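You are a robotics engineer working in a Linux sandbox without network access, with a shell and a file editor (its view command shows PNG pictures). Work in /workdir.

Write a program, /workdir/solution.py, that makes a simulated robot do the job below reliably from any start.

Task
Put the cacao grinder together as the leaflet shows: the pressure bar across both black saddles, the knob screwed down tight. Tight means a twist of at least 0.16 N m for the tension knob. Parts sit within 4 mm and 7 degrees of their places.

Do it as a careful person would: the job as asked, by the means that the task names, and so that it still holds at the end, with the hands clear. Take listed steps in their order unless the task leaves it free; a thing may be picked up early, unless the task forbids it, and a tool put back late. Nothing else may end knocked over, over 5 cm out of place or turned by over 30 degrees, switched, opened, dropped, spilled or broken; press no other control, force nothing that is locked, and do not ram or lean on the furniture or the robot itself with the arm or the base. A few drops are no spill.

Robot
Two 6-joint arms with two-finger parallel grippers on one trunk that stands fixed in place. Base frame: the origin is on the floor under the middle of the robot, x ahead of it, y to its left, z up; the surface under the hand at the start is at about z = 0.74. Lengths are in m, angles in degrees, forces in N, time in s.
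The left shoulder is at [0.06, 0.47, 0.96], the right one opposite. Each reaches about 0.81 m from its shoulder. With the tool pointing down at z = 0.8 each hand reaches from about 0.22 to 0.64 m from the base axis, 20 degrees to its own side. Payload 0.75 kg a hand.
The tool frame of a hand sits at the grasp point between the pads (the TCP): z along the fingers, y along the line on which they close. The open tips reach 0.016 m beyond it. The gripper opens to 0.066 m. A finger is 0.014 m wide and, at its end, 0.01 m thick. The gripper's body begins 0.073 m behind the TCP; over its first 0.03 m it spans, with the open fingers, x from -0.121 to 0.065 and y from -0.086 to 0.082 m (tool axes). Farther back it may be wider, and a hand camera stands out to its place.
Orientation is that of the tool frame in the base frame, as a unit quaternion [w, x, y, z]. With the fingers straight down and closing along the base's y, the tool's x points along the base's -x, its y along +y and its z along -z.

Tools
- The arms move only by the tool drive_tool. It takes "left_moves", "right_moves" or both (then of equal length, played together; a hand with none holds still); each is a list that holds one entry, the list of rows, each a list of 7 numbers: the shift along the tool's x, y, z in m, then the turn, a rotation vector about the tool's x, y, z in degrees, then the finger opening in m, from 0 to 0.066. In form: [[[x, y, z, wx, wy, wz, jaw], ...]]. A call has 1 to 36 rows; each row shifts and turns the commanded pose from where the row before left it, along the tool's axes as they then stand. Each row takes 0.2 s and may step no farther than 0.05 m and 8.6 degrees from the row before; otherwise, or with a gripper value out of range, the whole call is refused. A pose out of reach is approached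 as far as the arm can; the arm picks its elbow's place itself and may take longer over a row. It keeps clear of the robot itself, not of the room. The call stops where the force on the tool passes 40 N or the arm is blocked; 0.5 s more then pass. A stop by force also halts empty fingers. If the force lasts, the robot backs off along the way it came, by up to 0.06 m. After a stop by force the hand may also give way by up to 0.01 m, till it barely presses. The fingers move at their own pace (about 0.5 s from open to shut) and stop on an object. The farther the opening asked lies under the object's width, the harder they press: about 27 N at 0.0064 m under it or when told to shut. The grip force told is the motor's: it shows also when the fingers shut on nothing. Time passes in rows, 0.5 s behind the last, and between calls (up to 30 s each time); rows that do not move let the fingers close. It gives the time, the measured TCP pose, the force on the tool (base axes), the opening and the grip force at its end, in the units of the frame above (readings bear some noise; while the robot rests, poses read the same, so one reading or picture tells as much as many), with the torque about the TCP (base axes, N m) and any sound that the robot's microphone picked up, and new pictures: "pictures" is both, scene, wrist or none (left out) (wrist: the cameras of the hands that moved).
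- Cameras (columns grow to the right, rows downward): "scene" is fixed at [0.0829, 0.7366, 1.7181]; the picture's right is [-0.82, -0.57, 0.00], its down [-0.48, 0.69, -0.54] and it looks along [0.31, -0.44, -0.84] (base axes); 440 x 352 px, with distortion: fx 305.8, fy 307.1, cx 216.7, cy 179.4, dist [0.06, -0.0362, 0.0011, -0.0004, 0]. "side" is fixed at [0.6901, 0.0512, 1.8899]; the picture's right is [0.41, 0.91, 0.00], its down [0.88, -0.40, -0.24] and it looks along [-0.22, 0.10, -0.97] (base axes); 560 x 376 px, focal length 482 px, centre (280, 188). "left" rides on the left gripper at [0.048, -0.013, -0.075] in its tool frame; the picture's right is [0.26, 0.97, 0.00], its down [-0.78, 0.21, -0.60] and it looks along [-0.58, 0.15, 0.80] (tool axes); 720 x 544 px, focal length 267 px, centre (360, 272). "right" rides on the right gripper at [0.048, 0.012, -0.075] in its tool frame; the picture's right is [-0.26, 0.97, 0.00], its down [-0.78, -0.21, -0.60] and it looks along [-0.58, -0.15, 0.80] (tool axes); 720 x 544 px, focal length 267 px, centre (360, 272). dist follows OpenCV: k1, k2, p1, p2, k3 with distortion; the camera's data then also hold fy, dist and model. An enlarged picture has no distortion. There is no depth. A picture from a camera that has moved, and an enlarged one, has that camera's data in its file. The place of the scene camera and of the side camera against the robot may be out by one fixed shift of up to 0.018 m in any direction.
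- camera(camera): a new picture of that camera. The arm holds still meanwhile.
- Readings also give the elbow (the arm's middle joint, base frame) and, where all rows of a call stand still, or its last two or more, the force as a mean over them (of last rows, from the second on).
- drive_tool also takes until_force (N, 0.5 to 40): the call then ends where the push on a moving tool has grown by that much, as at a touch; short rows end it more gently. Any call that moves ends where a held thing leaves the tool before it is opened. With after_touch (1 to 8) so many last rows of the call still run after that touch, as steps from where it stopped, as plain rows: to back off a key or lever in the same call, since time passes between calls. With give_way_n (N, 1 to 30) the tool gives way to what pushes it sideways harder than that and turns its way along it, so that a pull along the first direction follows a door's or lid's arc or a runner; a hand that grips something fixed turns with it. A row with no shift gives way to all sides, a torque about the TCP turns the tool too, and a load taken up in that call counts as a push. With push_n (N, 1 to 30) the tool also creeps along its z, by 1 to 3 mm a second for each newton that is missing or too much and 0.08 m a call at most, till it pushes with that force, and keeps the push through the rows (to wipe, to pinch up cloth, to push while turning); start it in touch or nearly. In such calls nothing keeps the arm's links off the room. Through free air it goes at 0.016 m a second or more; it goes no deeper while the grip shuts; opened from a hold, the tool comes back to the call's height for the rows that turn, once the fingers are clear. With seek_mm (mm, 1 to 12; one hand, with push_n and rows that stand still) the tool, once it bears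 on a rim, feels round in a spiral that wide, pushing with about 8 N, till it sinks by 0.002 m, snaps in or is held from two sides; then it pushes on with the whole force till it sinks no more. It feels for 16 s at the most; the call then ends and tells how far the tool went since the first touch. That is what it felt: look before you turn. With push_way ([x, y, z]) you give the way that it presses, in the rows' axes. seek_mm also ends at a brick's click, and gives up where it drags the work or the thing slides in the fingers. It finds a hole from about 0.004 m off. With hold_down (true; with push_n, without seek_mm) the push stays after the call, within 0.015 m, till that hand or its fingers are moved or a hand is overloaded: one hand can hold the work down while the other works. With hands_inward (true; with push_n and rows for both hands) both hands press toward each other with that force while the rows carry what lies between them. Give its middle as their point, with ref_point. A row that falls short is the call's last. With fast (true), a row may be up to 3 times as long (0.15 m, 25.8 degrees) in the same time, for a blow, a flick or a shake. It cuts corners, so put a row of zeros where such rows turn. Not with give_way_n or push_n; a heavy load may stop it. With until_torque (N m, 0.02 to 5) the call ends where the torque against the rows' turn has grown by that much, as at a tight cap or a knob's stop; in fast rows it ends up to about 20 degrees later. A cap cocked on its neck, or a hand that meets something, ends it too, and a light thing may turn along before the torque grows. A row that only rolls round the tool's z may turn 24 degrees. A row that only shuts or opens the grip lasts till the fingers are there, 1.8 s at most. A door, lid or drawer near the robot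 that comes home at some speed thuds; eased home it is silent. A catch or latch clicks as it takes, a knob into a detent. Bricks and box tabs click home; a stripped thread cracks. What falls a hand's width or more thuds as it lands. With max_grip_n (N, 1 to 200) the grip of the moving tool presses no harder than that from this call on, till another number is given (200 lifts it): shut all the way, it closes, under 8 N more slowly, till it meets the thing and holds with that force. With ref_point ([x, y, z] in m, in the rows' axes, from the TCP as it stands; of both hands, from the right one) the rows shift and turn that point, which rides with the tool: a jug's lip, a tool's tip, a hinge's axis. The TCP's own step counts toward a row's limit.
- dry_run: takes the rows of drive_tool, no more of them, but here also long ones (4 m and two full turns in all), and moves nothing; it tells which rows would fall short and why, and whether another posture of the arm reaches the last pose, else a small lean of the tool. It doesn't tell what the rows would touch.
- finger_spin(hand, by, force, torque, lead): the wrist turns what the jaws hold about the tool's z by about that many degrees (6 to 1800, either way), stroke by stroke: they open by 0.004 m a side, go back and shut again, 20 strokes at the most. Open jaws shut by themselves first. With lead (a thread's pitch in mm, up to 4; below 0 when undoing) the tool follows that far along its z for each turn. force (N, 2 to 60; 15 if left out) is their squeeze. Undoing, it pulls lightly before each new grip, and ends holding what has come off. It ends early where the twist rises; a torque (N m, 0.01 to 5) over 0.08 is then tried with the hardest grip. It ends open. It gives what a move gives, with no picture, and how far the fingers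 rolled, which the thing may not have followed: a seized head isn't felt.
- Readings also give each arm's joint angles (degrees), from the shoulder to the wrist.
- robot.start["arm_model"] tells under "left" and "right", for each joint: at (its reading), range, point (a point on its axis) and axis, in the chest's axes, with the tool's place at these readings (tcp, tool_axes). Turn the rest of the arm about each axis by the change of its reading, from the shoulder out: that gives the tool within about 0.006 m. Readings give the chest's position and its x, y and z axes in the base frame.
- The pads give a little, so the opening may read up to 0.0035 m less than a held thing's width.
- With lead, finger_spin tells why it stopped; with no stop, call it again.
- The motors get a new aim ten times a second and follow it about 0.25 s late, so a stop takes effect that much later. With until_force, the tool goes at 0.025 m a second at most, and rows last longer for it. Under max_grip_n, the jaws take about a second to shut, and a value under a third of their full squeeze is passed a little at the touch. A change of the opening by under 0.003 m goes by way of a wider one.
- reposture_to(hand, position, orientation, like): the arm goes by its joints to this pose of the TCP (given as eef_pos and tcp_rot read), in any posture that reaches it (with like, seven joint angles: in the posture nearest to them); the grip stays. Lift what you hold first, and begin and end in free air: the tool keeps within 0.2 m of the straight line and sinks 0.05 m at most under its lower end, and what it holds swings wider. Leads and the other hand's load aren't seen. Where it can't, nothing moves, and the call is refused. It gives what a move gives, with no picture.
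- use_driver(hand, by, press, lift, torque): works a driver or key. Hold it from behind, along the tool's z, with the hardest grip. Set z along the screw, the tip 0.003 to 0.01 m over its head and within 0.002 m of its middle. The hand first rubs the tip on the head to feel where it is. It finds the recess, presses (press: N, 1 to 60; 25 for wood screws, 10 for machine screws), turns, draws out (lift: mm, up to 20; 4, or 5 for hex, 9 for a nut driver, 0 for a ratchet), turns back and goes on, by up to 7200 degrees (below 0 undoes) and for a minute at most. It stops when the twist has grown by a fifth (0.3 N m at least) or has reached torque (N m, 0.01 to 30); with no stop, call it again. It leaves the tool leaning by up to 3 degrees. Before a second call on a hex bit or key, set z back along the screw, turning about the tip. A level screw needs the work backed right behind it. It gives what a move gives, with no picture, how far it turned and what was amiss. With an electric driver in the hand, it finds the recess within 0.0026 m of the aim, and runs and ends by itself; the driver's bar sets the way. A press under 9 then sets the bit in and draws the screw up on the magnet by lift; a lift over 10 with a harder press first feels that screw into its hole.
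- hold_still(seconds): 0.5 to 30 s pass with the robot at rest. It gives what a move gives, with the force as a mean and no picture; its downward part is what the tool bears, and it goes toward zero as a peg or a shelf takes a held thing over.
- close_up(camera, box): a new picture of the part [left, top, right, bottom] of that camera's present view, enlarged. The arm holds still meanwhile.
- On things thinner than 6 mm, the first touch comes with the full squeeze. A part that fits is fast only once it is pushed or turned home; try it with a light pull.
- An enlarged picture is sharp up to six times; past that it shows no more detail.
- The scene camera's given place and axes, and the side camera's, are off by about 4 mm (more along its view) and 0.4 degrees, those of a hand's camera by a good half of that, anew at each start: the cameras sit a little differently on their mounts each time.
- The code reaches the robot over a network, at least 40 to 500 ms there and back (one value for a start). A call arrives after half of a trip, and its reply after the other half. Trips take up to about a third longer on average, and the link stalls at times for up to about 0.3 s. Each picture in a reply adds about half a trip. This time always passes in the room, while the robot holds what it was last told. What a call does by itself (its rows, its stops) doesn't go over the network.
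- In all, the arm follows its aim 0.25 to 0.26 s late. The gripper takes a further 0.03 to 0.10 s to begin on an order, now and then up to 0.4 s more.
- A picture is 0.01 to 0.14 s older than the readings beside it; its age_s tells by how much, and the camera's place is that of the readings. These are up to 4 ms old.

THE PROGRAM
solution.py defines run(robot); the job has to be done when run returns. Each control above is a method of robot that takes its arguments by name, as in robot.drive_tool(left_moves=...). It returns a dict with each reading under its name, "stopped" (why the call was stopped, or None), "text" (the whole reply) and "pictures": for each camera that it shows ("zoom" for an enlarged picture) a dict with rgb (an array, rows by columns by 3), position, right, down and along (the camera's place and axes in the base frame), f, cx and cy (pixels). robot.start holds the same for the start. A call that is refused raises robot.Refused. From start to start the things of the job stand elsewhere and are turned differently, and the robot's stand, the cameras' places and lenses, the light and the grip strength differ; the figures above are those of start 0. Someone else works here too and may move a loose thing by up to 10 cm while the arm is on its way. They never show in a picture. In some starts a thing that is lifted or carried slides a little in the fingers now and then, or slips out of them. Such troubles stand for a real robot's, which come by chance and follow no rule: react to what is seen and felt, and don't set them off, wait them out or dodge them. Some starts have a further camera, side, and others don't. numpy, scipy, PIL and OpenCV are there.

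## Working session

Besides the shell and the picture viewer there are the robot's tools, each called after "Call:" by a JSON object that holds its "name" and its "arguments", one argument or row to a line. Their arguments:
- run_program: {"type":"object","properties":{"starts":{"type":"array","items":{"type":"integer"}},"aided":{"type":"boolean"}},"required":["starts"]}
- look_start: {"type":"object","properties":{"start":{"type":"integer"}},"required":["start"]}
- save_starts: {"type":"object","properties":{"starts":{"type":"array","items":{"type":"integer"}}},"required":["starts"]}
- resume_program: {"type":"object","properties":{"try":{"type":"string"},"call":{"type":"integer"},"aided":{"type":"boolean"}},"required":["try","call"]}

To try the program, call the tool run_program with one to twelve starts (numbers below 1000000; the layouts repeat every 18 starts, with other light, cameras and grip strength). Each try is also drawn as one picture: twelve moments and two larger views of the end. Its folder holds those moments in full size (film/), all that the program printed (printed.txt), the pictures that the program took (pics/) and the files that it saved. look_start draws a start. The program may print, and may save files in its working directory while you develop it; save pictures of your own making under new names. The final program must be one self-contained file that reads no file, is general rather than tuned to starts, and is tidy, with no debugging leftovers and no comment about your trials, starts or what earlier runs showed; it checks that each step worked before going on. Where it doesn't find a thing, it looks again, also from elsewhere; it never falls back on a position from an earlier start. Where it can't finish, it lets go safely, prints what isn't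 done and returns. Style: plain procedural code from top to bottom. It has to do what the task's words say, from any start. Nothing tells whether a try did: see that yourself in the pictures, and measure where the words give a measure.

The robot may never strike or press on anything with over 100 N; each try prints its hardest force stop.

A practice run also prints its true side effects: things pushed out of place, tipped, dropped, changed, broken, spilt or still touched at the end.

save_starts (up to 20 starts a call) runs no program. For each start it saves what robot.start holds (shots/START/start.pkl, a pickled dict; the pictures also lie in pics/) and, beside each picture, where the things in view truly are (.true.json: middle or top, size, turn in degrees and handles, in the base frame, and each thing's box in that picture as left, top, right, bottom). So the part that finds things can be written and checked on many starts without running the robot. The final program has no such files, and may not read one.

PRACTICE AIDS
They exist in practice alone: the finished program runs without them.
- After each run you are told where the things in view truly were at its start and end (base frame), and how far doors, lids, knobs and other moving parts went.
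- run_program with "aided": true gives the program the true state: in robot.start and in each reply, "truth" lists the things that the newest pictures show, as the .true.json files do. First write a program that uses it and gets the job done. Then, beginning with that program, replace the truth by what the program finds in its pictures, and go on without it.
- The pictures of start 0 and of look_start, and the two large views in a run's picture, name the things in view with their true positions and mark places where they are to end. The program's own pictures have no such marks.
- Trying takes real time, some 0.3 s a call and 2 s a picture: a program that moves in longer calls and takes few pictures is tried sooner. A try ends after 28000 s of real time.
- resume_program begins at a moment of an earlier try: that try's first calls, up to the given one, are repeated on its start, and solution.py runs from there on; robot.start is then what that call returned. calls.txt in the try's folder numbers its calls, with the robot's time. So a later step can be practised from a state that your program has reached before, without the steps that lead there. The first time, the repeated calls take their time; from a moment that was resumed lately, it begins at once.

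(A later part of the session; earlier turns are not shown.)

```bash
cd /workdir && sed -n 1,280p src/p8_act.py
```

```text
# ---------------------------------------------------------------- moving about

HOVER = 0.05
ROUND = ("drum", "ring", "seat", "spring", "knob")


def heights_to_joints(arm, T, heights):
    path = [joints_for(arm, shift(z=height) @ T) for height in heights]
    return [q for q in path if q is not None]


def climb(arm, T):
    """Poses in steps straight up from T, drawn in toward the shoulder where that is out of reach."""
    inward = unit((SHOULDER * [1, arm["side"], 1] - T[:3, 3]) * [1, 1, 0])
    poses = [T]
    while poses[-1][2, 3] < 1.15:
        options = np.array([frame(p=0.02 * UP + pull * inward) @ poses[-1] for pull in np.arange(0, 0.04, 0.002)])
        good = within_limits(rough_joints(arm, options))
        if not good.any():
            break
        poses.append(options[good.argmax()])
    return poses


def carried_points(arm):
    points = hand_points(round(max(arm["jaw"], arm["opening"]) / MM))
    if arm["held"]:
        points = np.vstack([points, np.float32(carry(arm["hold"], part_points(arm["held"]["name"])))])
    return points


def line_clearance(arm, room, a, b):
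    """The clearance of the hand, its load and the forearm while the joints go straight from a to b."""
    q = np.linspace(a, b, int(np.abs(a - b) @ [1, 1, 1, 0.4, 0.4, 0.2]) + 2)
    poses = np.array([shift(z=-0.01) @ tool_pose(arm, angles, np.zeros(6)) for angles in q])
    if not within_limits(q[1:-1]).all():
        return 0
    return min(clearance_at(room, poses, carried_points(arm)).min(), forearm_clearance(room, arm, poses, q).min())


def ready_joints(arm):
    return solve(arm["side"], frame(DOWN, (0.3, 0.47 * arm["side"], 1.1)))


def route(arm, room, T):
    """Joint angles that lead up from where the hand is, across above everything, and down to T; None if there are none."""
    ends = [climb(arm, tool_pose(arm)), climb(arm, T)]
    joints = [[joints_for(arm, pose) for pose in poses] for poses in ends]
    if any(q is None for q in joints[0] + joints[1]):
        return None
    free = [clearance_at(room, shift(z=-0.01) @ np.array(poses), carried_points(arm)) for poses in ends]
    for needed, detour in itertools.product((20, 12, 5), (False, True)):
        for height in np.arange(0.78, 1.17, 0.03):
            i, j = (next((k for k, pose in enumerate(poses) if pose[2, 3] >= height and room_at[k] >= needed), len(poses) - 1)
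                    for poses, room_at in zip(ends, free))
            corners = [joints[0][i], joints[1][j]]
            if detour:
                corners.insert(1, np.r_[np.mean(corners, 0)[0], ready_joints(arm)[1:5], np.mean(corners, 0)[5]])
            if all(line_clearance(arm, room, a, b) >= needed for a, b in zip(corners, corners[1:])):
                return joints[0][1:i + 1] + corners[1:] + joints[1][:j + 1][::-1]
    return None


def travel(arm, things, T):
    """Takes the hand to T and lets it come to rest. Tells whether it got there."""
    now = tool_pose(arm)
    if gap(shift(z=T[2, 3] - now[2, 3]) @ now, T) < (3 * MM, 3) and gap(now, T)[1] < 3:
        path = heights_to_joints(arm, T, np.linspace(now[2, 3] - T[2, 3], 0, 4)[1:])
    else:
        path = route(arm, make_room(things, [arm["held"]]), T)
    return path is not None and follow(arm, path, 0.6 if arm["load"] > 0.3 else 1.0, rest=3)


def park(arms, things, but=None):
    """Takes the arms out of each other's way."""
    for arm in arms:
        if arm is not but and np.abs(arm["q"] - ready_joints(arm)).max() > 8:
            travel(arm, things, tool_pose(arm, ready_joints(arm)))


def move_vertically(arm, T, pace=0.4, rest=0, free=True):
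    """Takes the hand to T, which lies above or below it."""
    drop = tool_pose(arm)[2, 3] - T[2, 3]
    heights = np.linspace(drop, 0, int(abs(drop) / 0.015) + 3)
    path = heights_to_joints(arm, T, heights)
    if arm["load"] == MASSES["drum"]:
        places = (T @ arm["hold"])[:3, 3] + np.outer(heights, UP)
        path = (heavy_path(arm, upright(tool_pose(arm) @ arm["hold"], 0), places, arm["hold"]) or [path])[0]
    return follow(arm, path[1:], pace, rest, free)


def set_jaw(arm, opening):
    arm["jaw"] = float(np.clip(opening, 0, OPEN))
    send(arm, [], rest=2)


# ---------------------------------------------------------------- looking closely

def enlarged(arm, box):
    reply = arm["robot"].close_up(camera=arm["hand"], box=[round(float(side)) for side in box])
    return hand_view(arm, reply["pictures"]["zoom"])


def take_picture(arm, points=None):
    """A view from where the hand rests, enlarged around the points if there are any."""
    size = np.array(arm["lens"]["rgb"].shape[1::-1])
    box = np.r_[0, 0, size]
    if points is not None:
        pixels = project({**arm["lens"], "pose": tool_pose(arm) @ camera_mount(arm)}, points).clip(0, size)
        half = size / 2 * np.clip(((np.ptp(pixels, axis=0) + 40) / size).max(), 1 / 6, 1)
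        centre = np.clip((pixels.min(0) + pixels.max(0)) / 2, half, size - half)
        box = np.r_[centre - half, centre + half]
    return enlarged(arm, box)


def corners_of(thing):
    return carry(thing["pose"], thing["shape"]["corners"])


def all_but(things, *left_out):
    return [thing for thing in things if not any(thing is other for other in left_out) and thing["name"] != "board"]


def refit(thing, views, things, prior, reach):
    """The best pose near the thing's supposed one, and the share of its edges found there."""
    scene, blockers = placed([thing]), placed(all_but(things, thing))
    starts = [np.eye(4)] + [slide for _, slide in slide_search(views[0], scene, 2 * reach, blockers)]
    motion, share, _ = max((fit(views, scene, prior, reach, blockers, start) for start in starts), key=lambda found: found[1])
    return motion @ thing["pose"], share


def check_lying(thing, views, things):
    """Corrects the pose of a loose thing. Gives the pose in which this camera sees it, or None."""
    board = named(things, "board")[0]
    share, seen = fit_lying(thing["shape"], thing["pose"], views, board, placed(all_but(things, thing)), 5 * MM)
    if share < enough(thing):
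        return None
    put_at(thing, seen, board)
    centre = carry(seen, thing["shape"]["middle"])
    sight, off = centre - views[0]["pose"][:3, 3], centre[2] - middle(thing)[2]
    along_sight = sight / sight[2] * (np.clip(off, -1.5 * MM, 1.5 * MM) - off)
    return frame(p=along_sight + off * UP) @ thing["pose"]


def check_hold(arm, views, things):
    """Corrects how the part sits between the pads, where it may have slid or swung. Tells whether it is seen there."""
    thing, tool = arm["held"], views[0]["tool"]
    prior, best = spread((2, 0.4, 2), (1.5, 5, 1.5), tool[:3, :3]), (None, 0.0)
    for swung, reach in ((0, 2.5), (0, 6), (12, 4), (-12, 4), (24, 4), (-24, 4), (36, 4), (-36, 4)):
        thing["pose"] = tool @ nudge(np.radians([0, 0, 0, 0, swung, 0]), PAD) @ arm["hold"]
        pose, share = refit(thing, views, things, prior, reach * MM)
        best = (pose, share) if share > best[1] + (0.08 if swung else 0.04) else best
        if best[1] > enough(thing) + 0.2:
            break
    if best[1] > enough(thing):
        arm["hold"] = inv(tool) @ best[0]
    thing["pose"] = tool @ arm["hold"]
    return best[1] > enough(thing)


def riders_of(carrier, things):
    """The carrier and the parts that are seated on it."""
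    kinds = {"base": STEPS, "cradle": ("runner", "saddle", "scraper")}.get(carrier["name"], ())
    return [carrier] + [thing for thing in named(things, *kinds) if thing.get("seated")]


def check_carrier(carrier, views, things):
    """Corrects the pose of the base or the cradle, with all that sits on it. Tells whether it is seen."""
    firm = [carrier] + named(riders_of(carrier, things)[1:], "drum")
    scene, blockers, starts = placed(firm), placed(all_but(things, *firm)), [np.eye(4)]
    prior = spread((2, 2, 0.6), (0.15, 0.15, 1)) if carrier["name"] == "base" else spread((2, 2, 0.6), (0.5, 0.5, 3))
    for yaw in (0,) if carrier["name"] == "base" else (0, 4, -4):
        turned = carrier["pose"] @ turn(z=yaw) @ inv(carrier["pose"])
        starts += [slide @ turned for _, slide in slide_search(views[0], [(shape, turned @ T) for shape, T in scene], 8 * MM, blockers)]
    motion, share, _ = max((fit(views, scene, prior, 3 * MM, blockers, start) for start in starts), key=lambda found: found[1])
    if share > 0.4:
        for thing in riders_of(carrier, things):
            thing["pose"] = motion @ thing["pose"]
    return share > 0.4


def look_at(arms, things, point, radius, earlier=()):
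    """A wide and an enlarged view of the surroundings of the point, from another side than the earlier views."""
    turns = np.array([frame(rot(z=heading) @ rot(y=-tilt) @ DOWN @ rot(z=spin)) for heading in range(-90, 91, 30)
                      for tilt in (0, 15, 30, 45) for spin in range(0, 360, 60)])
    sights, room, options = turns[:, :3, :3] @ unit(np.array([-0.22, 0, 1])), make_room(things), []
    around = point + 0.5 * radius * np.array([X, -X, Y, -Y, 0 * X])
    for arm, distance in itertools.product(arms, (0.17, 0.24, 0.31)):
        tools = turns.copy()
        tools[:, :3, 3] = point - distance * sights - turns[:, :3, :3] @ arm["eye"][:3, 3]
        q = rough_joints(arm, tools)
        costs = strain(q) + 4 * (1 + sights[:, 2]) + np.abs(np.nan_to_num(q) - arm["q"]).max(1) / 150
        costs += 15 * abs(distance - 0.12 - 1.5 * radius)
        for view in earlier:
            costs += 12 * np.maximum(sights @ unit(point - view["pose"][:3, 3]) - 0.85, 0)
        for i in np.argsort(costs)[:np.isfinite(costs).sum()][:40]:
            if clearance_at(room, tools[i:i + 1], hand_points(66))[0] >= 20:
                view = {**arm["lens"], "pose": tools[i] @ arm["eye"], "blockers": []}
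                taller = [thing for thing in all_but(things) if not covered(point, [thing])]
                options.append((costs[i] - 6 * shows(view, around, taller).mean(), arm, tools[i]))
    for _, arm, tool in sorted(options, key=lambda option: option[0])[:4]:
        park(arms, things, but=arm)
        arm["jaw"] = arm["jaw"] if arm["held"] else OPEN
        if travel(arm, things, tool):
            return [take_picture(arm), take_picture(arm, point + radius * np.vstack([np.eye(3), -np.eye(2, 3)]))]
    return []


# ---------------------------------------------------------------- picking and placing

def locate(arm, thing, things):
    """The pose in which the hand's camera sees the loose thing, or None. A runner may have rolled on a little."""
    seen = check_lying(thing, [take_picture(arm, corners_of(thing))], things)
    if seen is None and thing["name"] == "runner":
        way, board = np.cross(thing["pose"][:3, 2], UP), named(things, "board")[0]
        views = [take_picture(arm, np.vstack([corners_of(thing) + 0.06 * way, corners_of(thing) - 0.06 * way]))]
        share, T = max((fit_lying(thing["shape"], frame(p=rolled * way) @ thing["pose"], views, board,
                                  placed(all_but(things, thing)), 4 * MM) for rolled in np.arange(-0.06, 0.061, 0.008)),
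                       key=lambda found: found[0])
        if share > enough(thing) + 0.08:
            put_at(thing, T, board)
            seen = check_lying(thing, [take_picture(arm, corners_of(thing))], things)
    return seen


def holds(arm):
    """Whether the fingers still stand as far apart as when they took the part."""
    return arm["opening"] > 0.55 * arm["width"]


def let_go(arm):
    arm["held"] = None
    set_jaw(arm, arm["width"] + SPARE)
    arm["load"] = 0.0


def pick_up(plan, things):
    """Takes the thing as planned. Gives what went wrong, or None."""
    arm, thing = plan["arm"], plan["thing"]
    thing["pose"], arm["width"] = plan["from"], plan["width"]
    room = make_room(things, [thing])
    lift = lift_to_clear(room, thing["name"], thing["pose"])
    hover = climb(arm, thing["pose"] @ plan["grip"])[:int(max(HOVER, lift + 0.02) / 0.02 + 1.5)][-1]
    roomy = clearance_at(make_room(things), [hover], hand_points(66))[0] >= 5
    arm["jaw"] = OPEN if roomy else min(OPEN, plan["width"] + SPARE)
    if not travel(arm, things, hover):
        return "no way"
    seen = locate(arm, thing, things)
    if seen is None:
        return "not there"
    if thing["name"] in ROUND + ("runner",) and thing["name"] != "knob":
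        seen = seen @ turn(z=rotvec(inv(seen) @ plan["from"])[2])
    tool, planned = seen @ plan["grip"], plan["from"] @ plan["grip"]
    arm["jaw"] = min(OPEN, plan["width"] + SPARE)
    distance, angle = gap(tool @ frame(p=PAD), planned @ frame(p=PAD))
    tight = clearance_at(room, [thing["pose"] @ plan["grip"]], hand_points(round(arm["jaw"] / MM)))[0] < 3
    if (angle > 6 or distance > (4 * MM if tight or thing["name"] == "drum" else 0.07)) and not plan.get("insist"):
        return "lies otherwise"
    if not within_limits(rough_joints(arm, tool)):
        return "lies otherwise"
    if distance > 4 * MM:
        hover = frame(p=(tool - planned)[:3, 3]) @ hover
        move_vertically(arm, hover)
    move_vertically(arm, shift(z=0.016) @ tool)
    settle(arm, shift(z=0.016) @ tool, PAD, 1.5 * MM, 4 * MM, 2)
    move_vertically(arm, shift(z=0.001) @ tool, 0.15, free=False)
    settle(arm, tool, PAD, 1.0 * MM, 0.8 * MM, 4)
    grip = inv(seen) @ tool_pose(arm)
    set_jaw(arm, 0)
    if not holds(arm) or arm["opening"] > plan["width"] + 3 * MM:
        let_go(arm)
        move_vertically(arm, hover, rest=3)
        return "missed"
    square_on = frame(swing(grip[:3, 1], plan["grip"][:3, 1]) @ grip[:3, :3])
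    square_on[:3, 3] = carry(grip, PAD) - square_on[:3, :3] @ PAD
    square_on = square_on @ shift(y=(plan["grip"][:3, 3] - square_on[:3, 3]) @ square_on[:3, 1])
    arm["hold"], arm["held"], arm["load"] = inv(square_on), thing, MASSES.get(thing["name"], 0.02)
    arm["taken from"] = thing["pose"]
```

```bash
cd /workdir && sed -n 280,530p src/p8_act.py
```

```text
    arm["taken from"] = thing["pose"]
    if thing["name"] != "drum":
        move_vertically(arm, shift(z=hover[2, 3] - tool[2, 3]) @ tool, 0.25)
    return None if holds(arm) else "slipped"


def above(arm, target, height):
    """The tool's pose that holds the part this high above the target.

    A round part keeps its present turn. A saddle keeps out from the cradle's hub till its legs are past it."""
    if arm["held"]["name"] in ROUND:
        target = target @ turn(z=rotvec(inv(target) @ tool_pose(arm) @ arm["hold"])[2])
    return frame(p=height * UP + arm["outward"] * np.interp(height, (0.02, 0.028), (0.6 * MM, 3 * MM))) @ target @ inv(arm["hold"])


def height_above(arm, target, point):
    return -offset(arm, above(arm, target, 0), point)[2]


def lower(arm, target, point):
    """Lowers the held part toward the target in short steps, till it is there or catches. Gives the height left."""
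    heights, habit = [np.inf, height_above(arm, target, point)], arm["habit"]
    while True:
        aim = max(heights[-1] - 9 * MM, 0)
        through = move_vertically(arm, above(arm, target, aim), 0.12)
        heights.append(height_above(arm, target, point))
        if not through or heights[-1] < 1.2 * MM or aim == 0 and heights[-1] < 3 * MM or (
                heights[-2] - heights[-1] < 2 * MM or heights[-3] - heights[-1] < 9 * MM):
            arm["habit"] = habit
            return heights[-1]


def feel_in(arm):
    """Lets the held part feel for its hole with a light push, and pushes it home."""
    down = read_pose(arm, arm["reply"])[:3, :3].T @ -UP
    take_readings(arm, arm["robot"].drive_tool(**{arm["hand"] + "_moves": [[[0.0] * 6 + [arm["jaw"]]] * 2]},
                                               push_n=8, seek_mm=4, push_way=down.tolist()))
    sync(arm, arm["q"])


def work_in(arm, target, point):
    """Lowers the held part onto its seat, and lets it feel its way wherever it catches."""
    height = lower(arm, target, point)
    while height > 3 * MM and holds(arm):
        feel_in(arm)
        if not 3 * MM < height_above(arm, target, point) < height - 4 * MM:
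            break
        height = lower(arm, target, point)


def lowest_point(arm, target):
    """The middle of the held part's underside at the target, in the tool's frame."""
    shape = arm["held"]["shape"]
    return carry(arm["hold"] @ inv(target), np.r_[carry(target, shape["middle"])[:2], carry(target, shape["corners"])[:, 2].min()])


def bring_over(plan, things):
    """Carries the held part to just above its target and checks both. Gives what went wrong, or None."""
    arm, thing = plan["arm"], plan["thing"]
    room, arm["outward"] = make_room(things, [thing]), np.zeros(3)
    plan["lift"] = lift_to_clear(room, thing["name"], plan["to"])
    if thing["name"] == "knob" and plan["final"]:
        plan["to"] = plan["to"] @ turn(z=sweep(arm, room, plan["to"], plan["to"] @ inv(arm["hold"]))[0])
    if thing["name"] == "drum":
        start = tool_pose(arm) @ arm["hold"]
        found = heavy_path(arm, start, drum_places(room, start, plan["to"]), arm["hold"])
        there = found and follow(arm, found[0], 0.6, rest=3)
    else:
        there = travel(arm, things, shift(z=plan["lift"] + 0.012) @ plan["to"] @ inv(arm["hold"]))
    thing["pose"] = tool_pose(arm) @ arm["hold"]
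    if not holds(arm):
        return "slipped"
    if not there:
        return "not carried"
    views = [take_picture(arm, np.vstack([corners_of(thing), corners_of(thing) - 0.03 * UP]))]
    if not check_hold(arm, views, things) and plan["final"] and thing["name"] != "drum":
        return "askew in the hand"
    if not plan["final"] or thing["name"] == "drum":
        return None
    carrier = seats(thing["name"], things)[1]
    on_carrier = inv(carrier["pose"]) @ plan["to"]
    if not check_carrier(carrier, views + [take_picture(arm)], things):
        return "seat not there"
    plan["to"] = carrier["pose"] @ on_carrier
    if thing["name"] == "saddle":
        arm["outward"] = unit((plan["to"] - carrier["pose"])[:3, 3] * [1, 1, 0])
    tool, points = plan["to"] @ inv(arm["hold"]), hand_points(round(arm["opening"] / MM))
    if joints_for(arm, tool) is None or clearance_at(make_room(things, [thing]), [shift(z=3 * MM) @ tool], points)[0] < 0:
        return "askew in the hand"
    return None


def put_down(plan, things):
    """Carries the held part to its target and lowers it there. Gives what went wrong, or None."""
    arm, thing = plan["arm"], plan["thing"]
    for _ in range(3):
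        trouble = bring_over(plan, things)
        if trouble:
            return trouble
        target, point = plan["to"], lowest_point(arm, plan["to"])
        for height in (6 * MM, MM):
            move_vertically(arm, above(arm, target, plan["lift"] + height), 0.15)
        if plan["final"]:
            settle(arm, above(arm, target, plan["lift"] + MM), point, 0.7 * MM, 3 * MM, 3, 8 if thing["name"] in ROUND else 1)
        (work_in if plan["final"] and thing["name"] != "knob" else lower)(arm, target, point)
        thing["pose"] = tool_pose(arm) @ arm["hold"]
        if not holds(arm):
            return "slipped"
        if height_above(arm, target, point) < (4 if plan["final"] else 12) * MM:
            thing["pose"] = above(arm, target, -plan["drop"]) @ arm["hold"]
            return None
    return "stuck"


def withdraw(arm, height):
    """Lets go, and lifts the hand away."""
    let_go(arm)
    move_vertically(arm, climb(arm, tool_pose(arm))[:int(height / 0.02 + 1.9)][-1])
    set_jaw(arm, OPEN)


def lay_down(arm, arms, things):
    """Puts the held part on a free place of the board, or failing that where it came from."""
    thing = arm["held"]
    room, target = make_room(things, [thing]), arm["taken from"]
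    if thing["name"] != "drum":
        places, lay = free_places(arms, room, named(things, "board")[0], thing["name"])
        grip = {"pose": inv(arm["hold"])[None], "width": np.array([arm["width"]])}
        costs, twins = hold_costs([arm], room, thing["name"], grip, places, 0.03)
        if np.isfinite(costs).any():
            best = (costs[:, 0, 0] + lay).argmin()
            target = places[best] @ symmetries(thing["name"])[twins[best, 0, 0]]
    if put_down({"arm": arm, "thing": thing, "to": target, "final": False, "drop": 0}, things) and holds(arm):
        held = tool_pose(arm) @ arm["hold"]
        beneath = shift(z=TABLE - carry(held, thing["shape"]["corners"])[:, 2].min()) @ held
        arm["outward"] = np.zeros(3)
        lower(arm, beneath, lowest_point(arm, beneath))
        thing["pose"] = tool_pose(arm) @ arm["hold"]
    withdraw(arm, HOVER)


def pull_base(arms, things, tool, way):
    """Takes the shaft low down and draws the base along the board."""
    arm, base = arms[0], named(things, "base")[0]
    park(arms, things, but=arm)
    arm["jaw"], arm["width"], grip = OPEN, 0.0176, inv(base["pose"]) @ tool
    if not travel(arm, things, shift(z=0.04) @ tool) or not check_carrier(base, [take_picture(arm)], things):
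        return
    arm["jaw"], tool = 0.034, base["pose"] @ grip
    move_vertically(arm, tool)
    settle(arm, tool, PAD, 1.5 * MM, 2 * MM, 3)
    set_jaw(arm, 0)
    for _ in range(6):
        done = (tool_pose(arm) - tool)[:3, 3] @ way / (way @ way)
        path = [joints_for(arm, frame(p=share * way + 5 * MM * UP) @ tool) for share in np.arange(done + 0.1, 1.2, 0.1)]
        if done > 0.9 or not holds(arm) or any(q is None for q in path):
            break
        follow(arm, path, 0.1, free=False)
    base["pose"] = frame(p=(tool_pose(arm) - tool)[:3, 3] * [1, 1, 0]) @ base["pose"]
    sync(arm, arm["q"])
    set_jaw(arm, OPEN)
    move_vertically(arm, shift(z=0.04) @ tool_pose(arm))


# ---------------------------------------------------------------- the knob

PITCH, THREAD_START, THREAD_END = 1.25 * MM, 208 * MM, 201 * MM
TIGHT = 0.3  # N m above the wrist's friction: about twice the least that counts as tight


def screwed(shaft, angle):
    """The motion that follows the shaft's thread by this angle; below 0 it screws down."""
    return shaft @ shift(z=PITCH * angle / 360) @ turn(z=angle) @ inv(shaft)


def sweep(arm, room, shaft, tool):
    """The first and the last angle of the longest stroke that the hand can make round the shaft from this pose.

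    A slanting hand is swung round by the whole arm, which keeps to its path only with a well bent elbow."""
    angles = np.arange(360, -361, -6)
    poses = np.array([shaft @ turn(z=angle) @ inv(shaft) @ tool for angle in angles])
    q = rough_joints(arm, poses)
    good = np.maximum(strain(q), strain(rough_joints(arm, shift(z=0.022) @ poses))) < 2
    good &= (q[:, 2] > 38) | (tool[2, 2] < -0.995)
    good[good] = good.any() and clearance_at(room, poses[good], hand_points(66)) >= 3
    joined = good[:-1] & good[1:] & (np.abs(np.diff(q, axis=0)).max(1) < 15)
    ends = np.flatnonzero(np.diff(np.r_[0, joined, 0])).reshape(-1, 2)
    return angles[ends[np.diff(ends).argmax()]] if len(ends) else (0, 0)


def stroke(arm, shaft, tool, start, end, **options):
    """Takes the hand along the thread from one angle to another. Tells whether it got through."""
    angles = np.linspace(start, end, int((start - end) / 7.5) + 2)[1:]
    path = [joints_for(arm, screwed(shaft, angle) @ tool) for angle in angles]
    return follow(arm, [q for q in path if q is not None], free=False, **options)


def twist(arm):
    return arm["reply"][arm["hand"] + "_torque"][2]


def turn_knob(arm, shaft, tool, span, idle_twists):
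    """Grips the knob and turns it by up to span degrees, in short steps once it resists. Tells whether it is tight."""
    set_jaw(arm, 0)
    if not holds(arm) or stroke(arm, shaft, tool, 0, -span, until_torque=0.12):
        idle_twists.append(twist(arm))
        return False
    reached, twists = (rotvec(tool_pose(arm) @ inv(tool))[2] - 10) % 360 - 350, [0.0]
    for angle in np.arange(reached, max(reached - 60, -span), -2):
        stroke(arm, shaft, tool, angle, angle - 2)
        twists.append(twist(arm))
        if min(twists[-2:]) > np.clip(np.median(idle_twists), 0.05, 0.3) + TIGHT:
            return True
    return False


def screw_down(plan, things):
    """Starts the held knob on its thread and screws it down stroke by stroke. Gives what went wrong, or None."""
    arm, knob, base = plan["arm"], plan["thing"], named(things, "base")[0]
    room, tool = make_room(things, [knob]), above(arm, plan["to"], -7 * MM)
    move_vertically(arm, tool, 0.1, free=False)
    first, last = sweep(arm, room, base["pose"], tool)
    stroke(arm, base["pose"], tool, 0, np.clip(last - first + 12, -300, -12), until_torque=0.3)
    grips = [shift(z=0.019) @ turn(y=tilt) @ frame(DOWN) @ shift(z=-0.008) for tilt in (0, 10, -10, 20, -20, 30, -30, 40, -40)]
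    tight, height, idle_twists = False, THREAD_START, [twist(arm)]
    for _ in range(40):
        yaw = rotvec(upright(inv(base["pose"]) @ tool_pose(arm) @ arm["hold"], 0))[2]
        knob["pose"] = base["pose"] @ shift(z=max(height - 0.5 * MM, THREAD_END)) @ turn(z=yaw)
        sweeps = [sweep(arm, room, base["pose"], knob["pose"] @ grip) for grip in grips]
        best = np.argmax([min(first - last, 130) for first, last in sweeps])
        tool = knob["pose"] @ turn(z=sweeps[best][0]) @ grips[best]
        withdraw(arm, 0.02)
        if not travel(arm, things, shift(z=0.022) @ tool):
            return "no way"
        pose, share = refit(knob, [take_picture(arm, corners_of(knob))], things, spread(2, (3, 3, 20)), 3 * MM)
        if share < enough(knob):
            return "not there"
        tool = shift(z=(pose - knob["pose"])[2, 3]) @ tool
        knob["pose"], height, arm["hold"] = pose, (inv(base["pose"]) @ pose)[2, 3], inv(tool) @ pose
        if tight:
            return None if height < THREAD_END + 2.5 * MM else "jammed"
        move_vertically(arm, tool, 0.15, free=False)
        settle(arm, tool, np.array([0, 0, 0.008]), 1.0 * MM, 2 * MM, 3, 3)
        pressed = shift(z=-5 * MM * (height > THREAD_START - 0.7 * MM)) @ tool
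        tight = turn_knob(arm, base["pose"], pressed, min(-np.diff(sweeps[best])[0], 330), idle_twists)
    withdraw(arm, HOVER)
    return "not tight"
```

```bash
cd /workdir && cat dev/harness.py; cat dev/brief.sh; cat dev/build.py; cat dev/ed.py; sed -n 1,200p dev/common.py
```

```text
"""Dev harness: logging, checkpoints. exec'd into solution's globals after src."""
import pickle,os,time,sys
np.set_printoptions(precision=2,suppress=True,linewidth=200)
LOG=open('log.txt','w'); CALLS=[0]; NOW=[0.0]; PIC=[0]; LAST={}
def log(*a): print(f'[{CALLS[0]} {NOW[0]:.0f}]',*a,file=LOG,flush=True)
class Proxy:
    def __init__(s,r): s._r=r; s.start=r.start; s.Refused=r.Refused
    def __getattr__(s,n):
        f=getattr(s._r,n)
        def g(**k):
            CALLS[0]+=1; r=f(**k); NOW[0]=r.get('t',NOW[0])
            if r.get('truth'): LAST['truth']=r['truth']
            if r.get('stopped'): log('STOPPED',n,r['stopped'])
            t=r.get('text','')
            for line in t.split('\n'):
                if 'sound' in line or 'heard' in line or 'microphone' in line: log('SOUND',line)
            return r
        return g
def d6(T,p=None):
    p=np.zeros(3) if p is None else p
    return f'{((carry(T,p)-p)*1000).round(1)} {rotvec(T).round(1)}'
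def overlay(tag,views,scenes,blockers=()):
    for v in views:
        im=v['rgb'].copy()
        for scene,col in scenes:
            P,_,_,_=seen_edges(v,scene,list(blockers)+v.get('blockers',[]),500)
            for u in project(v,P): cv2.circle(im,(int(u[0]*16),int(u[1]*16)),12,col,-1,cv2.LINE_AA,4)
        os.makedirs('ov',exist_ok=True); PIC[0]+=1; cv2.imwrite(f'ov/{CALLS[0]:03d}_{PIC[0]}_{tag}.jpg',im[...,::-1],[1,88])
def wrap(name):
    def deco(f):
        real=globals()[name]; globals()[name]=lambda *a,**k:f(real,*a,**k)
    return deco
def strip(t): return {k:v for k,v in t.items() if k not in('top',) and (k!='shape' or t['name']=='leaflet')}
def dump_case(tag,views,things,**more):
    os.makedirs('cases',exist_ok=True)
    V=[{'jpg':cv2.imencode('.png',v['rgb'])[1],**{k:v[k] for k in('pose','f','centre','tool','opening','q','torque')},'hand':v['arm']['hand']} for v in views]
    pickle.dump((V,[strip(t) for t in things],more),open(f'cases/{CALLS[0]:03d}_{tag}.pkl','wb'))
@wrap('refit')
def _(real,thing,views,things,prior,reach):
    pose,share=real(thing,views,things,prior,reach)
    log('  refit',thing['name'],d6(pose@inv(thing['pose']),middle(thing)),round(share,2)); return pose,share
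@wrap('fit_lying')
def _(real,*a):
    r=real(*a); LAST['share']=r[0]; return r
@wrap('check_lying')
def _(real,thing,views,things):
    dump_case('lying_'+thing['name'],views,things,index=[t is thing for t in things].index(True))
    T=thing['pose']; r=real(thing,views,things)
    if r is not None: log('  lying',thing['name'],d6(r@inv(T),middle(thing)),'vs flat',d6(r@inv(thing['pose']),middle(thing)),round(LAST['share'],2))
    overlay('lying_'+thing['name'],views,[([(thing['shape'],T if r is None else r)],(255,0,255))],placed(all_but(things,thing))); return r
@wrap('check_hold')
def _(real,arm,views,things):
    h=arm['hold']; dump_case('hold_'+arm['held']['name'],views,things,hold=h,index=[t is arm['held'] for t in things].index(True))
    r=real(arm,views,things); log('  hold change (tool axes)',d6(arm['hold']@inv(h),PAD),r)
    overlay('hold_'+arm['held']['name'],views,[(placed([arm['held']]),(255,0,255))]); return r
@wrap('check_carrier')
def _(real,carrier,views,things):
    T=carrier['pose']; dump_case('carrier',views,things); r=real(carrier,views,things); log('  carrier',carrier['name'],d6(carrier['pose']@inv(T),T[:3,3]+0.15*UP*(carrier['name']=='base')),r)
    overlay('carrier',views,[(placed([carrier]+[t for t in things if t.get('seated') and t is not carrier]),(0,255,255))],placed(all_but(things))); return r
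@wrap('settle')
def _(real,arm,T,point,*a,**k):
    e=lambda:((carry(tool_pose(arm),point)-carry(T,point))*1000).round(1)
    e0,c=e(),CALLS[0]; r=real(arm,T,point,*a,**k); log('  settle',e0,'->',e(),rotvec(tool_pose(arm)@inv(T)).round(1),CALLS[0]-c); return r
@wrap('move_vertically')
def _(real,arm,T,*a,**k):
    r=real(arm,T,*a,**k); log('   vert z',round(T[2,3]*1000,1),((carry(tool_pose(arm),PAD)-carry(T,PAD))*1000).round(1),'F',arm['reply'][arm['hand']+'_wrist_force'],'w',round(arm['opening']*1000,1),'lag',(arm['aim']-arm['q']).round(1)); return r
@wrap('set_jaw')
def _(real,arm,o):
    r=real(arm,o); log('  jaw',round(o*1000,1),round(arm['opening']*1000,1),arm['reply'][arm['hand']+'_gripper_force']); return r
@wrap('travel')
def _(real,arm,things,T):
    r=real(arm,things,T); log('  travel',arm['hand'],r,d6(tool_pose(arm)@inv(T),T[:3,3]),'q',arm['q'].round()); return r
@wrap('lower')
def _(real,arm,target,point):
    r=real(arm,target,point); log('  lower',(-offset(arm,above(arm,target,0),point)*[1e3,1e3,1e3,1,1,1]).round(1),'F',arm['reply'][arm['hand']+'_wrist_force']); LAST['lower']=target,point; return r
@wrap('feel_in')
def _(real,arm):
    r=real(arm); target,point=LAST['lower']; log('  felt',(-offset(arm,above(arm,target,0),point)*[1e3,1e3,1e3,1,1,1]).round(1),'w',round(arm['opening']*1000,1)); return r
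def checkpoint(arms,things,**more):
    os.makedirs('cp',exist_ok=True)
    A=[{k:v for k,v in a.items() if k not in('robot','reply','held')} for a in arms]
    pickle.dump((A,[strip(t) for t in things],more,CALLS[0]),open(f'cp/{CALLS[0]}.pkl','wb')); log('CHECKPOINT',CALLS[0],more)
def restore(robot,path):
    A,things,more,CALLS[0]=pickle.load(open(path,'rb'))
    for t in things: t.setdefault('shape',SHAPES.get(t['name']))
    for a in A: a.update(robot=robot,held=None)
    return A,things,more
def preloaded(robot):
    s=int(os.getcwd().split('start')[-1]); E,P=pickle.load(open(f'/workdir/dev/cal/{s}.pkl','rb')); X=pickle.load(open(f'/workdir/dev/cal/pre{s}.pkl','rb'))
    arms=[make_arm(robot,h) for h in('left','right')]
    for a in arms: a.update(X[0][a['hand']]); sync(a,ready_joints(a))
    things=X[1]
    for t in things: t.setdefault('shape',SHAPES.get(t['name']))
    return arms,things
def tilt(T): return round(np.degrees(np.arccos(min(1,-T[2,2]))))*(1 if T[2,0]>0 else -1)

def true_near(thing):
    L=[t for t in LAST.get('truth',[]) if t['name'].split()[-1]==thing['name']]
    return min(([round(c*1000) for c in t['centre']]+[t.get('tilt'),t.get('yaw')] for t in L),key=lambda c:norm(np.array(c[:3])/1000-middle(thing)),default=None)
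@wrap('carry_out')
def _(real,p,arms,things):
    x=p['thing']; log('PLAN',x['name'],p['arm']['hand'],round(p['cost'],1),'final' if p['final'] else 'relay','tilt',tilt(p['from']@p['grip']),tilt(p['to']@p['grip']),'w',round(p['width']*1000),'from',(middle(x)*1000).round(),'to',(carry(p['to'],x['shape']['middle'])*1000).round(),'cpu',round(time.process_time()))
    r=real(p,arms,things); log('DONE' if r is None else 'TROUBLE',x['name'],r or '','seated' if x.get('seated') else '',true_near(x) or ''); return r
@wrap('pick_up')
def _(real,p,things):
    r=real(p,things); log(' pick',r); return r
@wrap('bring_over')
def _(real,p,things):
    r=real(p,things); log(' over',r); return r
@wrap('lay_down')
def _(real,*a):
    log('LAY DOWN'); return real(*a)
@wrap('is_seated')
def _(real,arms,things,x,goal,views):
    r=real(arms,things,x,goal,views); v=LAST['view']; log(' is_seated',r); dump_case('seated_'+x['name'],[v],things,index=[t is x for t in things].index(True)); overlay('seated_'+x['name'],[v],[(placed([x]),(255,0,255))],placed(all_but(things,x))); return r
@wrap('enlarged')
def _(real,*a):
    LAST['view']=real(*a); return LAST['view']
@wrap('look_at')
def _(real,arms,things,point,radius,earlier=()):
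    r=real(arms,things,point,radius,earlier); log('  look_at',(point*1000).round(),round(radius*1000),len(r))
    if r: dump_case('look',r,things,point=point,radius=radius,tone=[(a['grey'],a['vivid']) for a in arms])
    return r
@wrap('inspect')
def _(real,arms,things,spot,names):
    n=len(things); real(arms,things,spot,names); log('INSPECT',(spot*1000).round(),names,'->',[(t['name'],(middle(t)*1000).round(),round(t['share'],2)) for t in things[n:]])
@wrap('find_parts')
def _(real,wide,views,things):
    n=len(things); real(wide,views,things); log('FOUND',[f"{t['name'][:4]} {(middle(t)[:2]*1000).round().astype(int)} {t.get('share',0):.2f}" for t in things[n:]],'missing',missing(things))
@wrap('find_big_again')
def _(real,arms,things,thing):
    T=thing['pose']; r=real(arms,things,thing); log('BIG AGAIN',thing['name'],r,d6(thing['pose']@inv(T),T[:3,3])); return r
@wrap('pull_base')
def _(real,arms,things,tool,way):
    log('PULL',way*1000,tilt(tool)); f=globals()['follow']
    def spy(arm,path,pace=1,*a,**k):
        r=f(arm,path,pace,*a,**k)
        if pace==0.1: log('  pulled',r,d6(tool_pose(arm)@inv(tool),tool[:3,3]),arm['reply']['left_wrist_force'])
        return r
    globals()['follow']=spy; real(arms,things,tool,way); globals()['follow']=f
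@wrap('survey')
def _(real,arms,*a):
    w,s=real(arms,*a); os.makedirs('cases',exist_ok=True)
    pickle.dump(([{'jpg':cv2.imencode('.jpg',v['rgb'],[1,97])[1],**{k:v[k] for k in('f','centre','opening','q','torque')},'hand':v['arm']['hand']} for v in w+s],{a['hand']:a['eye'] for a in arms}),open(f'cases/{CALLS[0]:03d}_survey.pkl','wb')); log('SURVEY'); return w,s


@wrap('stroke')
def _(real,arm,shaft,tool,start,end,*a,**k):
    r=real(arm,shaft,tool,start,end,*a,**k); log('  stroke',round(start),round(end),r,'T',arm['reply'][arm['hand']+'_torque'],'F',arm['reply'][arm['hand']+'_wrist_force'],'q6',round(arm['q'][5]),'at',(carry(inv(shaft)@tool_pose(arm),[0,0,0.008])*1000).round(1),'tilt',tilt(tool)); return r
@wrap('turn_knob')
def _(real,arm,shaft,tool,span,idle):
    log(' knob truly',true_near({'name':'knob','shape':SHAPES['knob'],'pose':tool})); r=real(arm,shaft,tool,span,idle); log(' tight',r,idle); return r
@wrap('screw_down')
def _(real,p,things):
    r=real(p,things); log('SCREW',r,d6(inv(named(things,'base')[0]['pose'])@p['thing']['pose'])); return r

@wrap('board_end')
def _(real,*a):
    r=real(*a); log('board end',round(r*1000)); return r
@wrap('map_big_things')
def _(real,arms,*a):
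    things,S=real(arms,*a); log('BIG',[(t['name'],(t['pose'][:2,3]*1000).round(),sum(s['thing'] is t and s['miss']<8 for s in S),sum(s['thing'] is t for s in S)) for t in things]); return things,S
def traced(name):
    @wrap(name)
    def _(real,*a):
        try: return real(*a)
        except Exception:
            import traceback; log('EXCEPTION',traceback.format_exc()); raise
for _n in('first_look','make_way','assemble'): traced(_n)
@wrap('fit_part')
def _(real,arms,things,name):
    checkpoint(arms,things,step=len(STEPS)-len(open_steps(things))); r=real(arms,things,name)
    if not r: log('GAVE UP',name)
    return r
@wrap('make_way')
def _(real,arms,things):
    checkpoint(arms,things,step=-1); return real(arms,things)

MOVES=open('moves.pkl','wb')
@wrap('send')
def _(real,arm,aims,pace=1.0,rest=0,**k):
    before=arm['q']; r=real(arm,aims,pace,rest,**k)
    if len(aims) and r:
        import inspect as I; pickle.dump(dict(call=CALLS[0],hand=arm['hand'],before=before,q=arm['q'],aim=arm['aim'],prev=aims[-2] if len(aims)>1 else None,way=arm['way'],load=arm['load'],pace=pace,torque=gravity_torque(arm,arm['q']),bare=gravity_torque({**arm,'load':0.0},arm['q']),lead=lead(arm,arm['q'],arm['way']),stack=[f.function for f in I.stack(0)[1:9] if f.function not in('_','<lambda>')]),MOVES); MOVES.flush()
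    return r
#!/bin/bash
# usage: brief.sh RUN ; only the noteworthy lines
for d in $(ls -d /workdir/runs/$1*); do echo "== $d done=$(grep -c 'DONE.*seated' $d/log.txt) relays=$(grep -c 'PLAN.*relay' $d/log.txt) felt=$(grep -c felt $d/log.txt)"; grep -v "torque grew" $d/log.txt | grep -E -A0 "TROUBLE|GAVE|EXCEPTION|Error|STOPPED|SOUND|END|SCREW|LAY DOWN|BIG AGAIN|PULL|INSPECT|missing \['|DONE [a-z]+  +(\[|$)" | grep -v "^--" | cut -c1-${2:-150}; done
"""build.py [dev]: writes /workdir/solution.py from src (with the logging harness appended for dev)."""
import sys,glob
s=''.join(open(f).read() for f in sorted(glob.glob('/workdir/src/p*.py')))
if sys.argv[1:]==['dev']:
    h=open('/workdir/dev/harness.py').read(); i,j=h.index('def restore('),h.index('def tilt(')
    s+='\n\n'+h[:i]+h[j:]+'''
real_run=run
def run(robot):
    real_run(Proxy(robot))
    import resource; log('END cpu',round(time.process_time()),'rss',resource.getrusage(0).ru_maxrss//1024)
'''
open('/workdir/solution.py','w').write(s); compile(s,'solution.py','exec'); print(len(s.split('\n')),'lines')
def sub(path, old, new, count=1):
    path='/workdir/'+path; s=open(path).read(); assert s.count(old)>=1,(path,old); open(path,'w').write(s.replace(old,new,count))
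def fn(path, name, new):
    """replace the top-level function"""
    import re
    path='/workdir/'+path; s=open(path).read(); i=s.index('\ndef '+name+'(')+1
    m=re.compile(r'\n\n\n(?=\S)|\n\Z').search(s,i); open(path,'w').write(s[:i]+new.strip('\n')+s[m.start():])
import sys,glob,pickle,json,time,os
os.environ.setdefault('OPENBLAS_NUM_THREADS','1')
sys.path.insert(0,'/workdir/dev')
from mont import montage
def _load(g,upto='q'):
    for f in sorted(glob.glob('/workdir/src/p*.py')):
        if os.path.basename(f)<upto: exec(compile(open(f).read(),f,'exec'),g)
_load(globals())
np.set_printoptions(precision=3,suppress=True,linewidth=200)
def draw(view,scene,blockers=(),im=None,col=(255,0,255),most=1500,r=1):
    im=view['rgb'].copy() if im is None else im
    P,t,o,ol=seen_edges(view,scene,list(blockers)+view.get('blockers',[]),most)
    for u,k in zip(project(view,P),ol): cv2.circle(im,(int(u[0]*16),int(u[1]*16)),int(r*12),col if k else (0,255,255),-1,cv2.LINE_AA,4)
    return im
def survey(s):
    f=sorted(glob.glob(f'/workdir/runs/*_start{s}/survey.pkl'))[0]
    V,E,T=pickle.load(open(f,'rb'))
    arms={h:{'hand':h,'side':1 if h=='left' else -1,'errors':USUAL_ERRORS.copy(),'eye':E[h],'load':0.0} for h in E}
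    views=[]
    for i,(h,q,o,p) in enumerate(V):
        sv=lambda p:solve(arms[h]['side'],make_view(p)['pose']@inv(E[h]))
        arms[h]['q']=q+sv(p)-sv(V[i-i%3][3]); arms[h]['opening']=o; views.append(hand_view(arms[h],p))
    for a in arms.values():
        own=[v for v in views[::3] if v['arm'] is a]; find_fingers(a,own)
        for v in views: place_view(v)
        balance_colours(a,own)
    return arms,views
sys.path.insert(0,'/workdir')
def truth(s):
    T={}
    for f in glob.glob(f'/workdir/shots/{s%18}/pics/*.true.json'):
        for t in json.load(open(f))['things']: T[(t['name'],tuple(t['centre']))]=t
    return sorted(T.values(),key=lambda t:t['name'])
def big_truth(s):
    T={t['name'].split()[-1]:t for t in truth(s)}
    return [{'name':n,'shape':SHAPES[n],'pose':frame(rot(z=T[n]['yaw']),(*T[n]['centre'][:2],0.754))} for n in('base','drum','cradle')]

def calibrated(s):
    arms,views=survey(s); E,P=pickle.load(open(f'/workdir/dev/cal/{s}.pkl','rb')); things=big_truth(s)+[make_thing('board',None)]
    for h in arms: arms[h]['errors']=E[h]
    for t,T in zip(things,P): t['pose']=T
    for v in views: place_view(v)
    return arms,views,things

def small_truth(s,things):
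    T0=big_truth(s); A=np.array([t['pose'][:2,3] for t in T0]); B=np.array([t['pose'][:2,3] for t in things[:3]])
    a,b=A-A.mean(0),B-B.mean(0); th=np.degrees(np.arctan2((a[:,0]*b[:,1]-a[:,1]*b[:,0]).sum(),(a*b).sum())); R=rot(z=th)
    M=frame(R,np.r_[B.mean(0),0]-R@np.r_[A.mean(0),0])
    return [(t['name'].split()[-1],carry(M,t['centre']),t) for t in truth(s) if t['name'].split()[-1] in('ring','seat','spring','knob','runner','saddle','scraper','bar','holder','rest')]

def layout(s):
    E,P=pickle.load(open(f'/workdir/dev/cal/{s}.pkl','rb'))
    arms=[{'hand':h,'side':1 if h=='left' else -1,'errors':E[h],'load':0.0} for h in('left','right')]
    things=[{'name':n,'pose':T,'shape':sh or SHAPES[n]} for n,T,sh in pickle.load(open(f'/workdir/dev/cal/things{s}.pkl','rb'))]
    TR=small_truth(s,things); b=named(things,'board')[0]
    things=[x for x in things if x['name'] not in('spring','runner') or min(norm(middle(x)-c) for n,c,t in TR if n==x['name'])<0.012]
    for n,c,t in TR:
        if min([norm(middle(x)-c) for x in named(things,n)],default=9)>0.015:
            R=rot(z=t['yaw'])@(rot(y=90) if n=='runner' else np.eye(3)); things.append(make_thing(n,frame(R,c-R@SHAPES[n]['middle'])))
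    for x in things:
        if x['name'] in GRIPS and x['name'] not in('drum','cradle'):
            sh=x['shape']; R=x['pose'][:3,:3]; N=ConvexHull(sh['corners']).equations[:,:3]@R.T; n=N[N[:,2].argmin()]
            if n[2]<-0.99: R=swing(n,-UP)@R
            low=carry(x['pose'],sh['corners']); sf=surface_at(b,low[low[:,2].argmin()])
            if abs(low[:,2].min()-sf)<0.005: x['pose']=resting(sh,R,middle(x),sf)
            if x['name']=='bar': x['pose']=resting(sh,swing(R[:,2],UP*np.sign(R[2,2]))@R,middle(x),surface_at(b,middle(x)))
            low=carry(x['pose'],sh['corners']); x['pose']=shift(z=max(0,(surface_at(b,low)-low[:,2]).max()))@x['pose']
    return arms,things

def case(path):
    V,things,more=pickle.load(open(glob.glob('/workdir/runs/'+path+'*')[0],'rb'))
    for t in things: t.setdefault('shape',SHAPES.get(t['name']))
    views=[{**v,'rgb':cv2.imdecode(v['jpg'],1),'blurred':{},'blockers':[(fingers(round(v['opening']/MM),1.0),v['tool'])]} for v in V]
    return views,things,more
def d6(T,p=None):
    p=np.zeros(3) if p is None else p
    return f'{((carry(T,p)-p)*1000).round(1)} {rotvec(T).round(1)}'
def rectify(view,T,z,xs,ys,px=0.1):
    X,Y=np.meshgrid(np.arange(*xs,px),np.arange(*ys,px)); P=carry(T,np.dstack([X,Y,0*X+z])*MM); u=project(view,P).astype(np.float32)
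    im=cv2.remap(view['rgb'],u[...,0],u[...,1],cv2.INTER_CUBIC)
    for x in range(int(xs[0]),int(xs[1])): cv2.line(im,(int((x-xs[0])/px),0),(int((x-xs[0])/px),14 if x%5==0 else 6),(255,0,0) if x else (0,0,255),1)
    for y in range(int(ys[0]),int(ys[1])): cv2.line(im,(0,int((y-ys[0])/px)),(14 if y%5==0 else 6,int((y-ys[0])/px)),(255,0,0) if y else (0,0,255),1)
    return im
def topview(things,title='',px=2.2):
    im=np.full((int(560/px),int(1200/px),3),150,np.uint8); P=lambda c:np.int32(np.stack([(0.82-c[:,1])*1000/px,(0.8-c[:,0])*1000/px],1))
    col={'board':(120,170,120),'base':(240,240,240),'drum':(70,70,70),'cradle':(160,90,40),'scraper':(40,40,220),'seat':(0,200,240),'holder':(90,150,200),'rest':(90,150,200),'ring':(255,255,255),'bar':(210,210,210),'leaflet':(200,230,230),'runner':(110,90,110),'spring':(255,0,255)}
    for t in sorted(things,key=lambda t:(t['name']!='board',middle(t)[2])):
        for so in t['shape']['solids']: cv2.fillConvexPoly(im,cv2.convexHull(P(carry(t['pose'],so['corners']))),col.get(t['name'],(20,20,20)))
    for k in(1,-1): cv2.circle(im,tuple(P(np.array([[0.06,0.47*k]]))[0].tolist()),int(600/px),(0,0,0),1)
    cv2.putText(im,str(title),(5,20),0,.7,(0,255,255),2); return im

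def looks(run,*calls):
    V=[]
    for c in calls:
        v,things,more=case(f'{run}/cases/{c:03d}_look')
        for x in v: g,vi=more['tone'][x['hand']=='right']; x['arm']={'grey':g,'vivid':vi,'hand':x['hand']}
        V.append(v)
    return V,things,more

def surveyed(run,k=0):
    V,E=pickle.load(open(sorted(glob.glob(f'/workdir/runs/{run}*/cases/*_survey.pkl'))[k],'rb'))
    arms={h:{'hand':h,'side':1 if h=='left' else -1,'errors':USUAL_ERRORS.copy(),'eye':E[h],'load':0.0} for h in E}
    views=[place_view({**v,'rgb':cv2.imdecode(v['jpg'],1),'blurred':{},'arm':arms[v['hand']]}) for v in V]; n=len(V)//3
    wide,sharp=views[:n],views[n:]; arms=list(arms.values())
    cp=sorted(glob.glob(f'/workdir/runs/{run}*/cp/*.pkl'),key=lambda f:int(os.path.basename(f)[:-4]))
    A,things,_,_=pickle.load(open(cp[0],'rb'))
    for a,b in zip(arms,A): a.update(b)
    for t in things: t.setdefault('shape',SHAPES.get(t['name']))
    for v in views: place_view(v)
    return arms,wide,sharp,things

def cp(run,call=None):
    fs=sorted(glob.glob(f'/workdir/runs/{run}/cp/*.pkl'),key=lambda f:int(os.path.basename(f)[:-4]))
    A,things,more,_=pickle.load(open(fs[0] if call is None else f'/workdir/runs/{run}/cp/{call}.pkl','rb'))
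    for t in things: t.setdefault('shape',SHAPES.get(t['name']))
    return A,things
```

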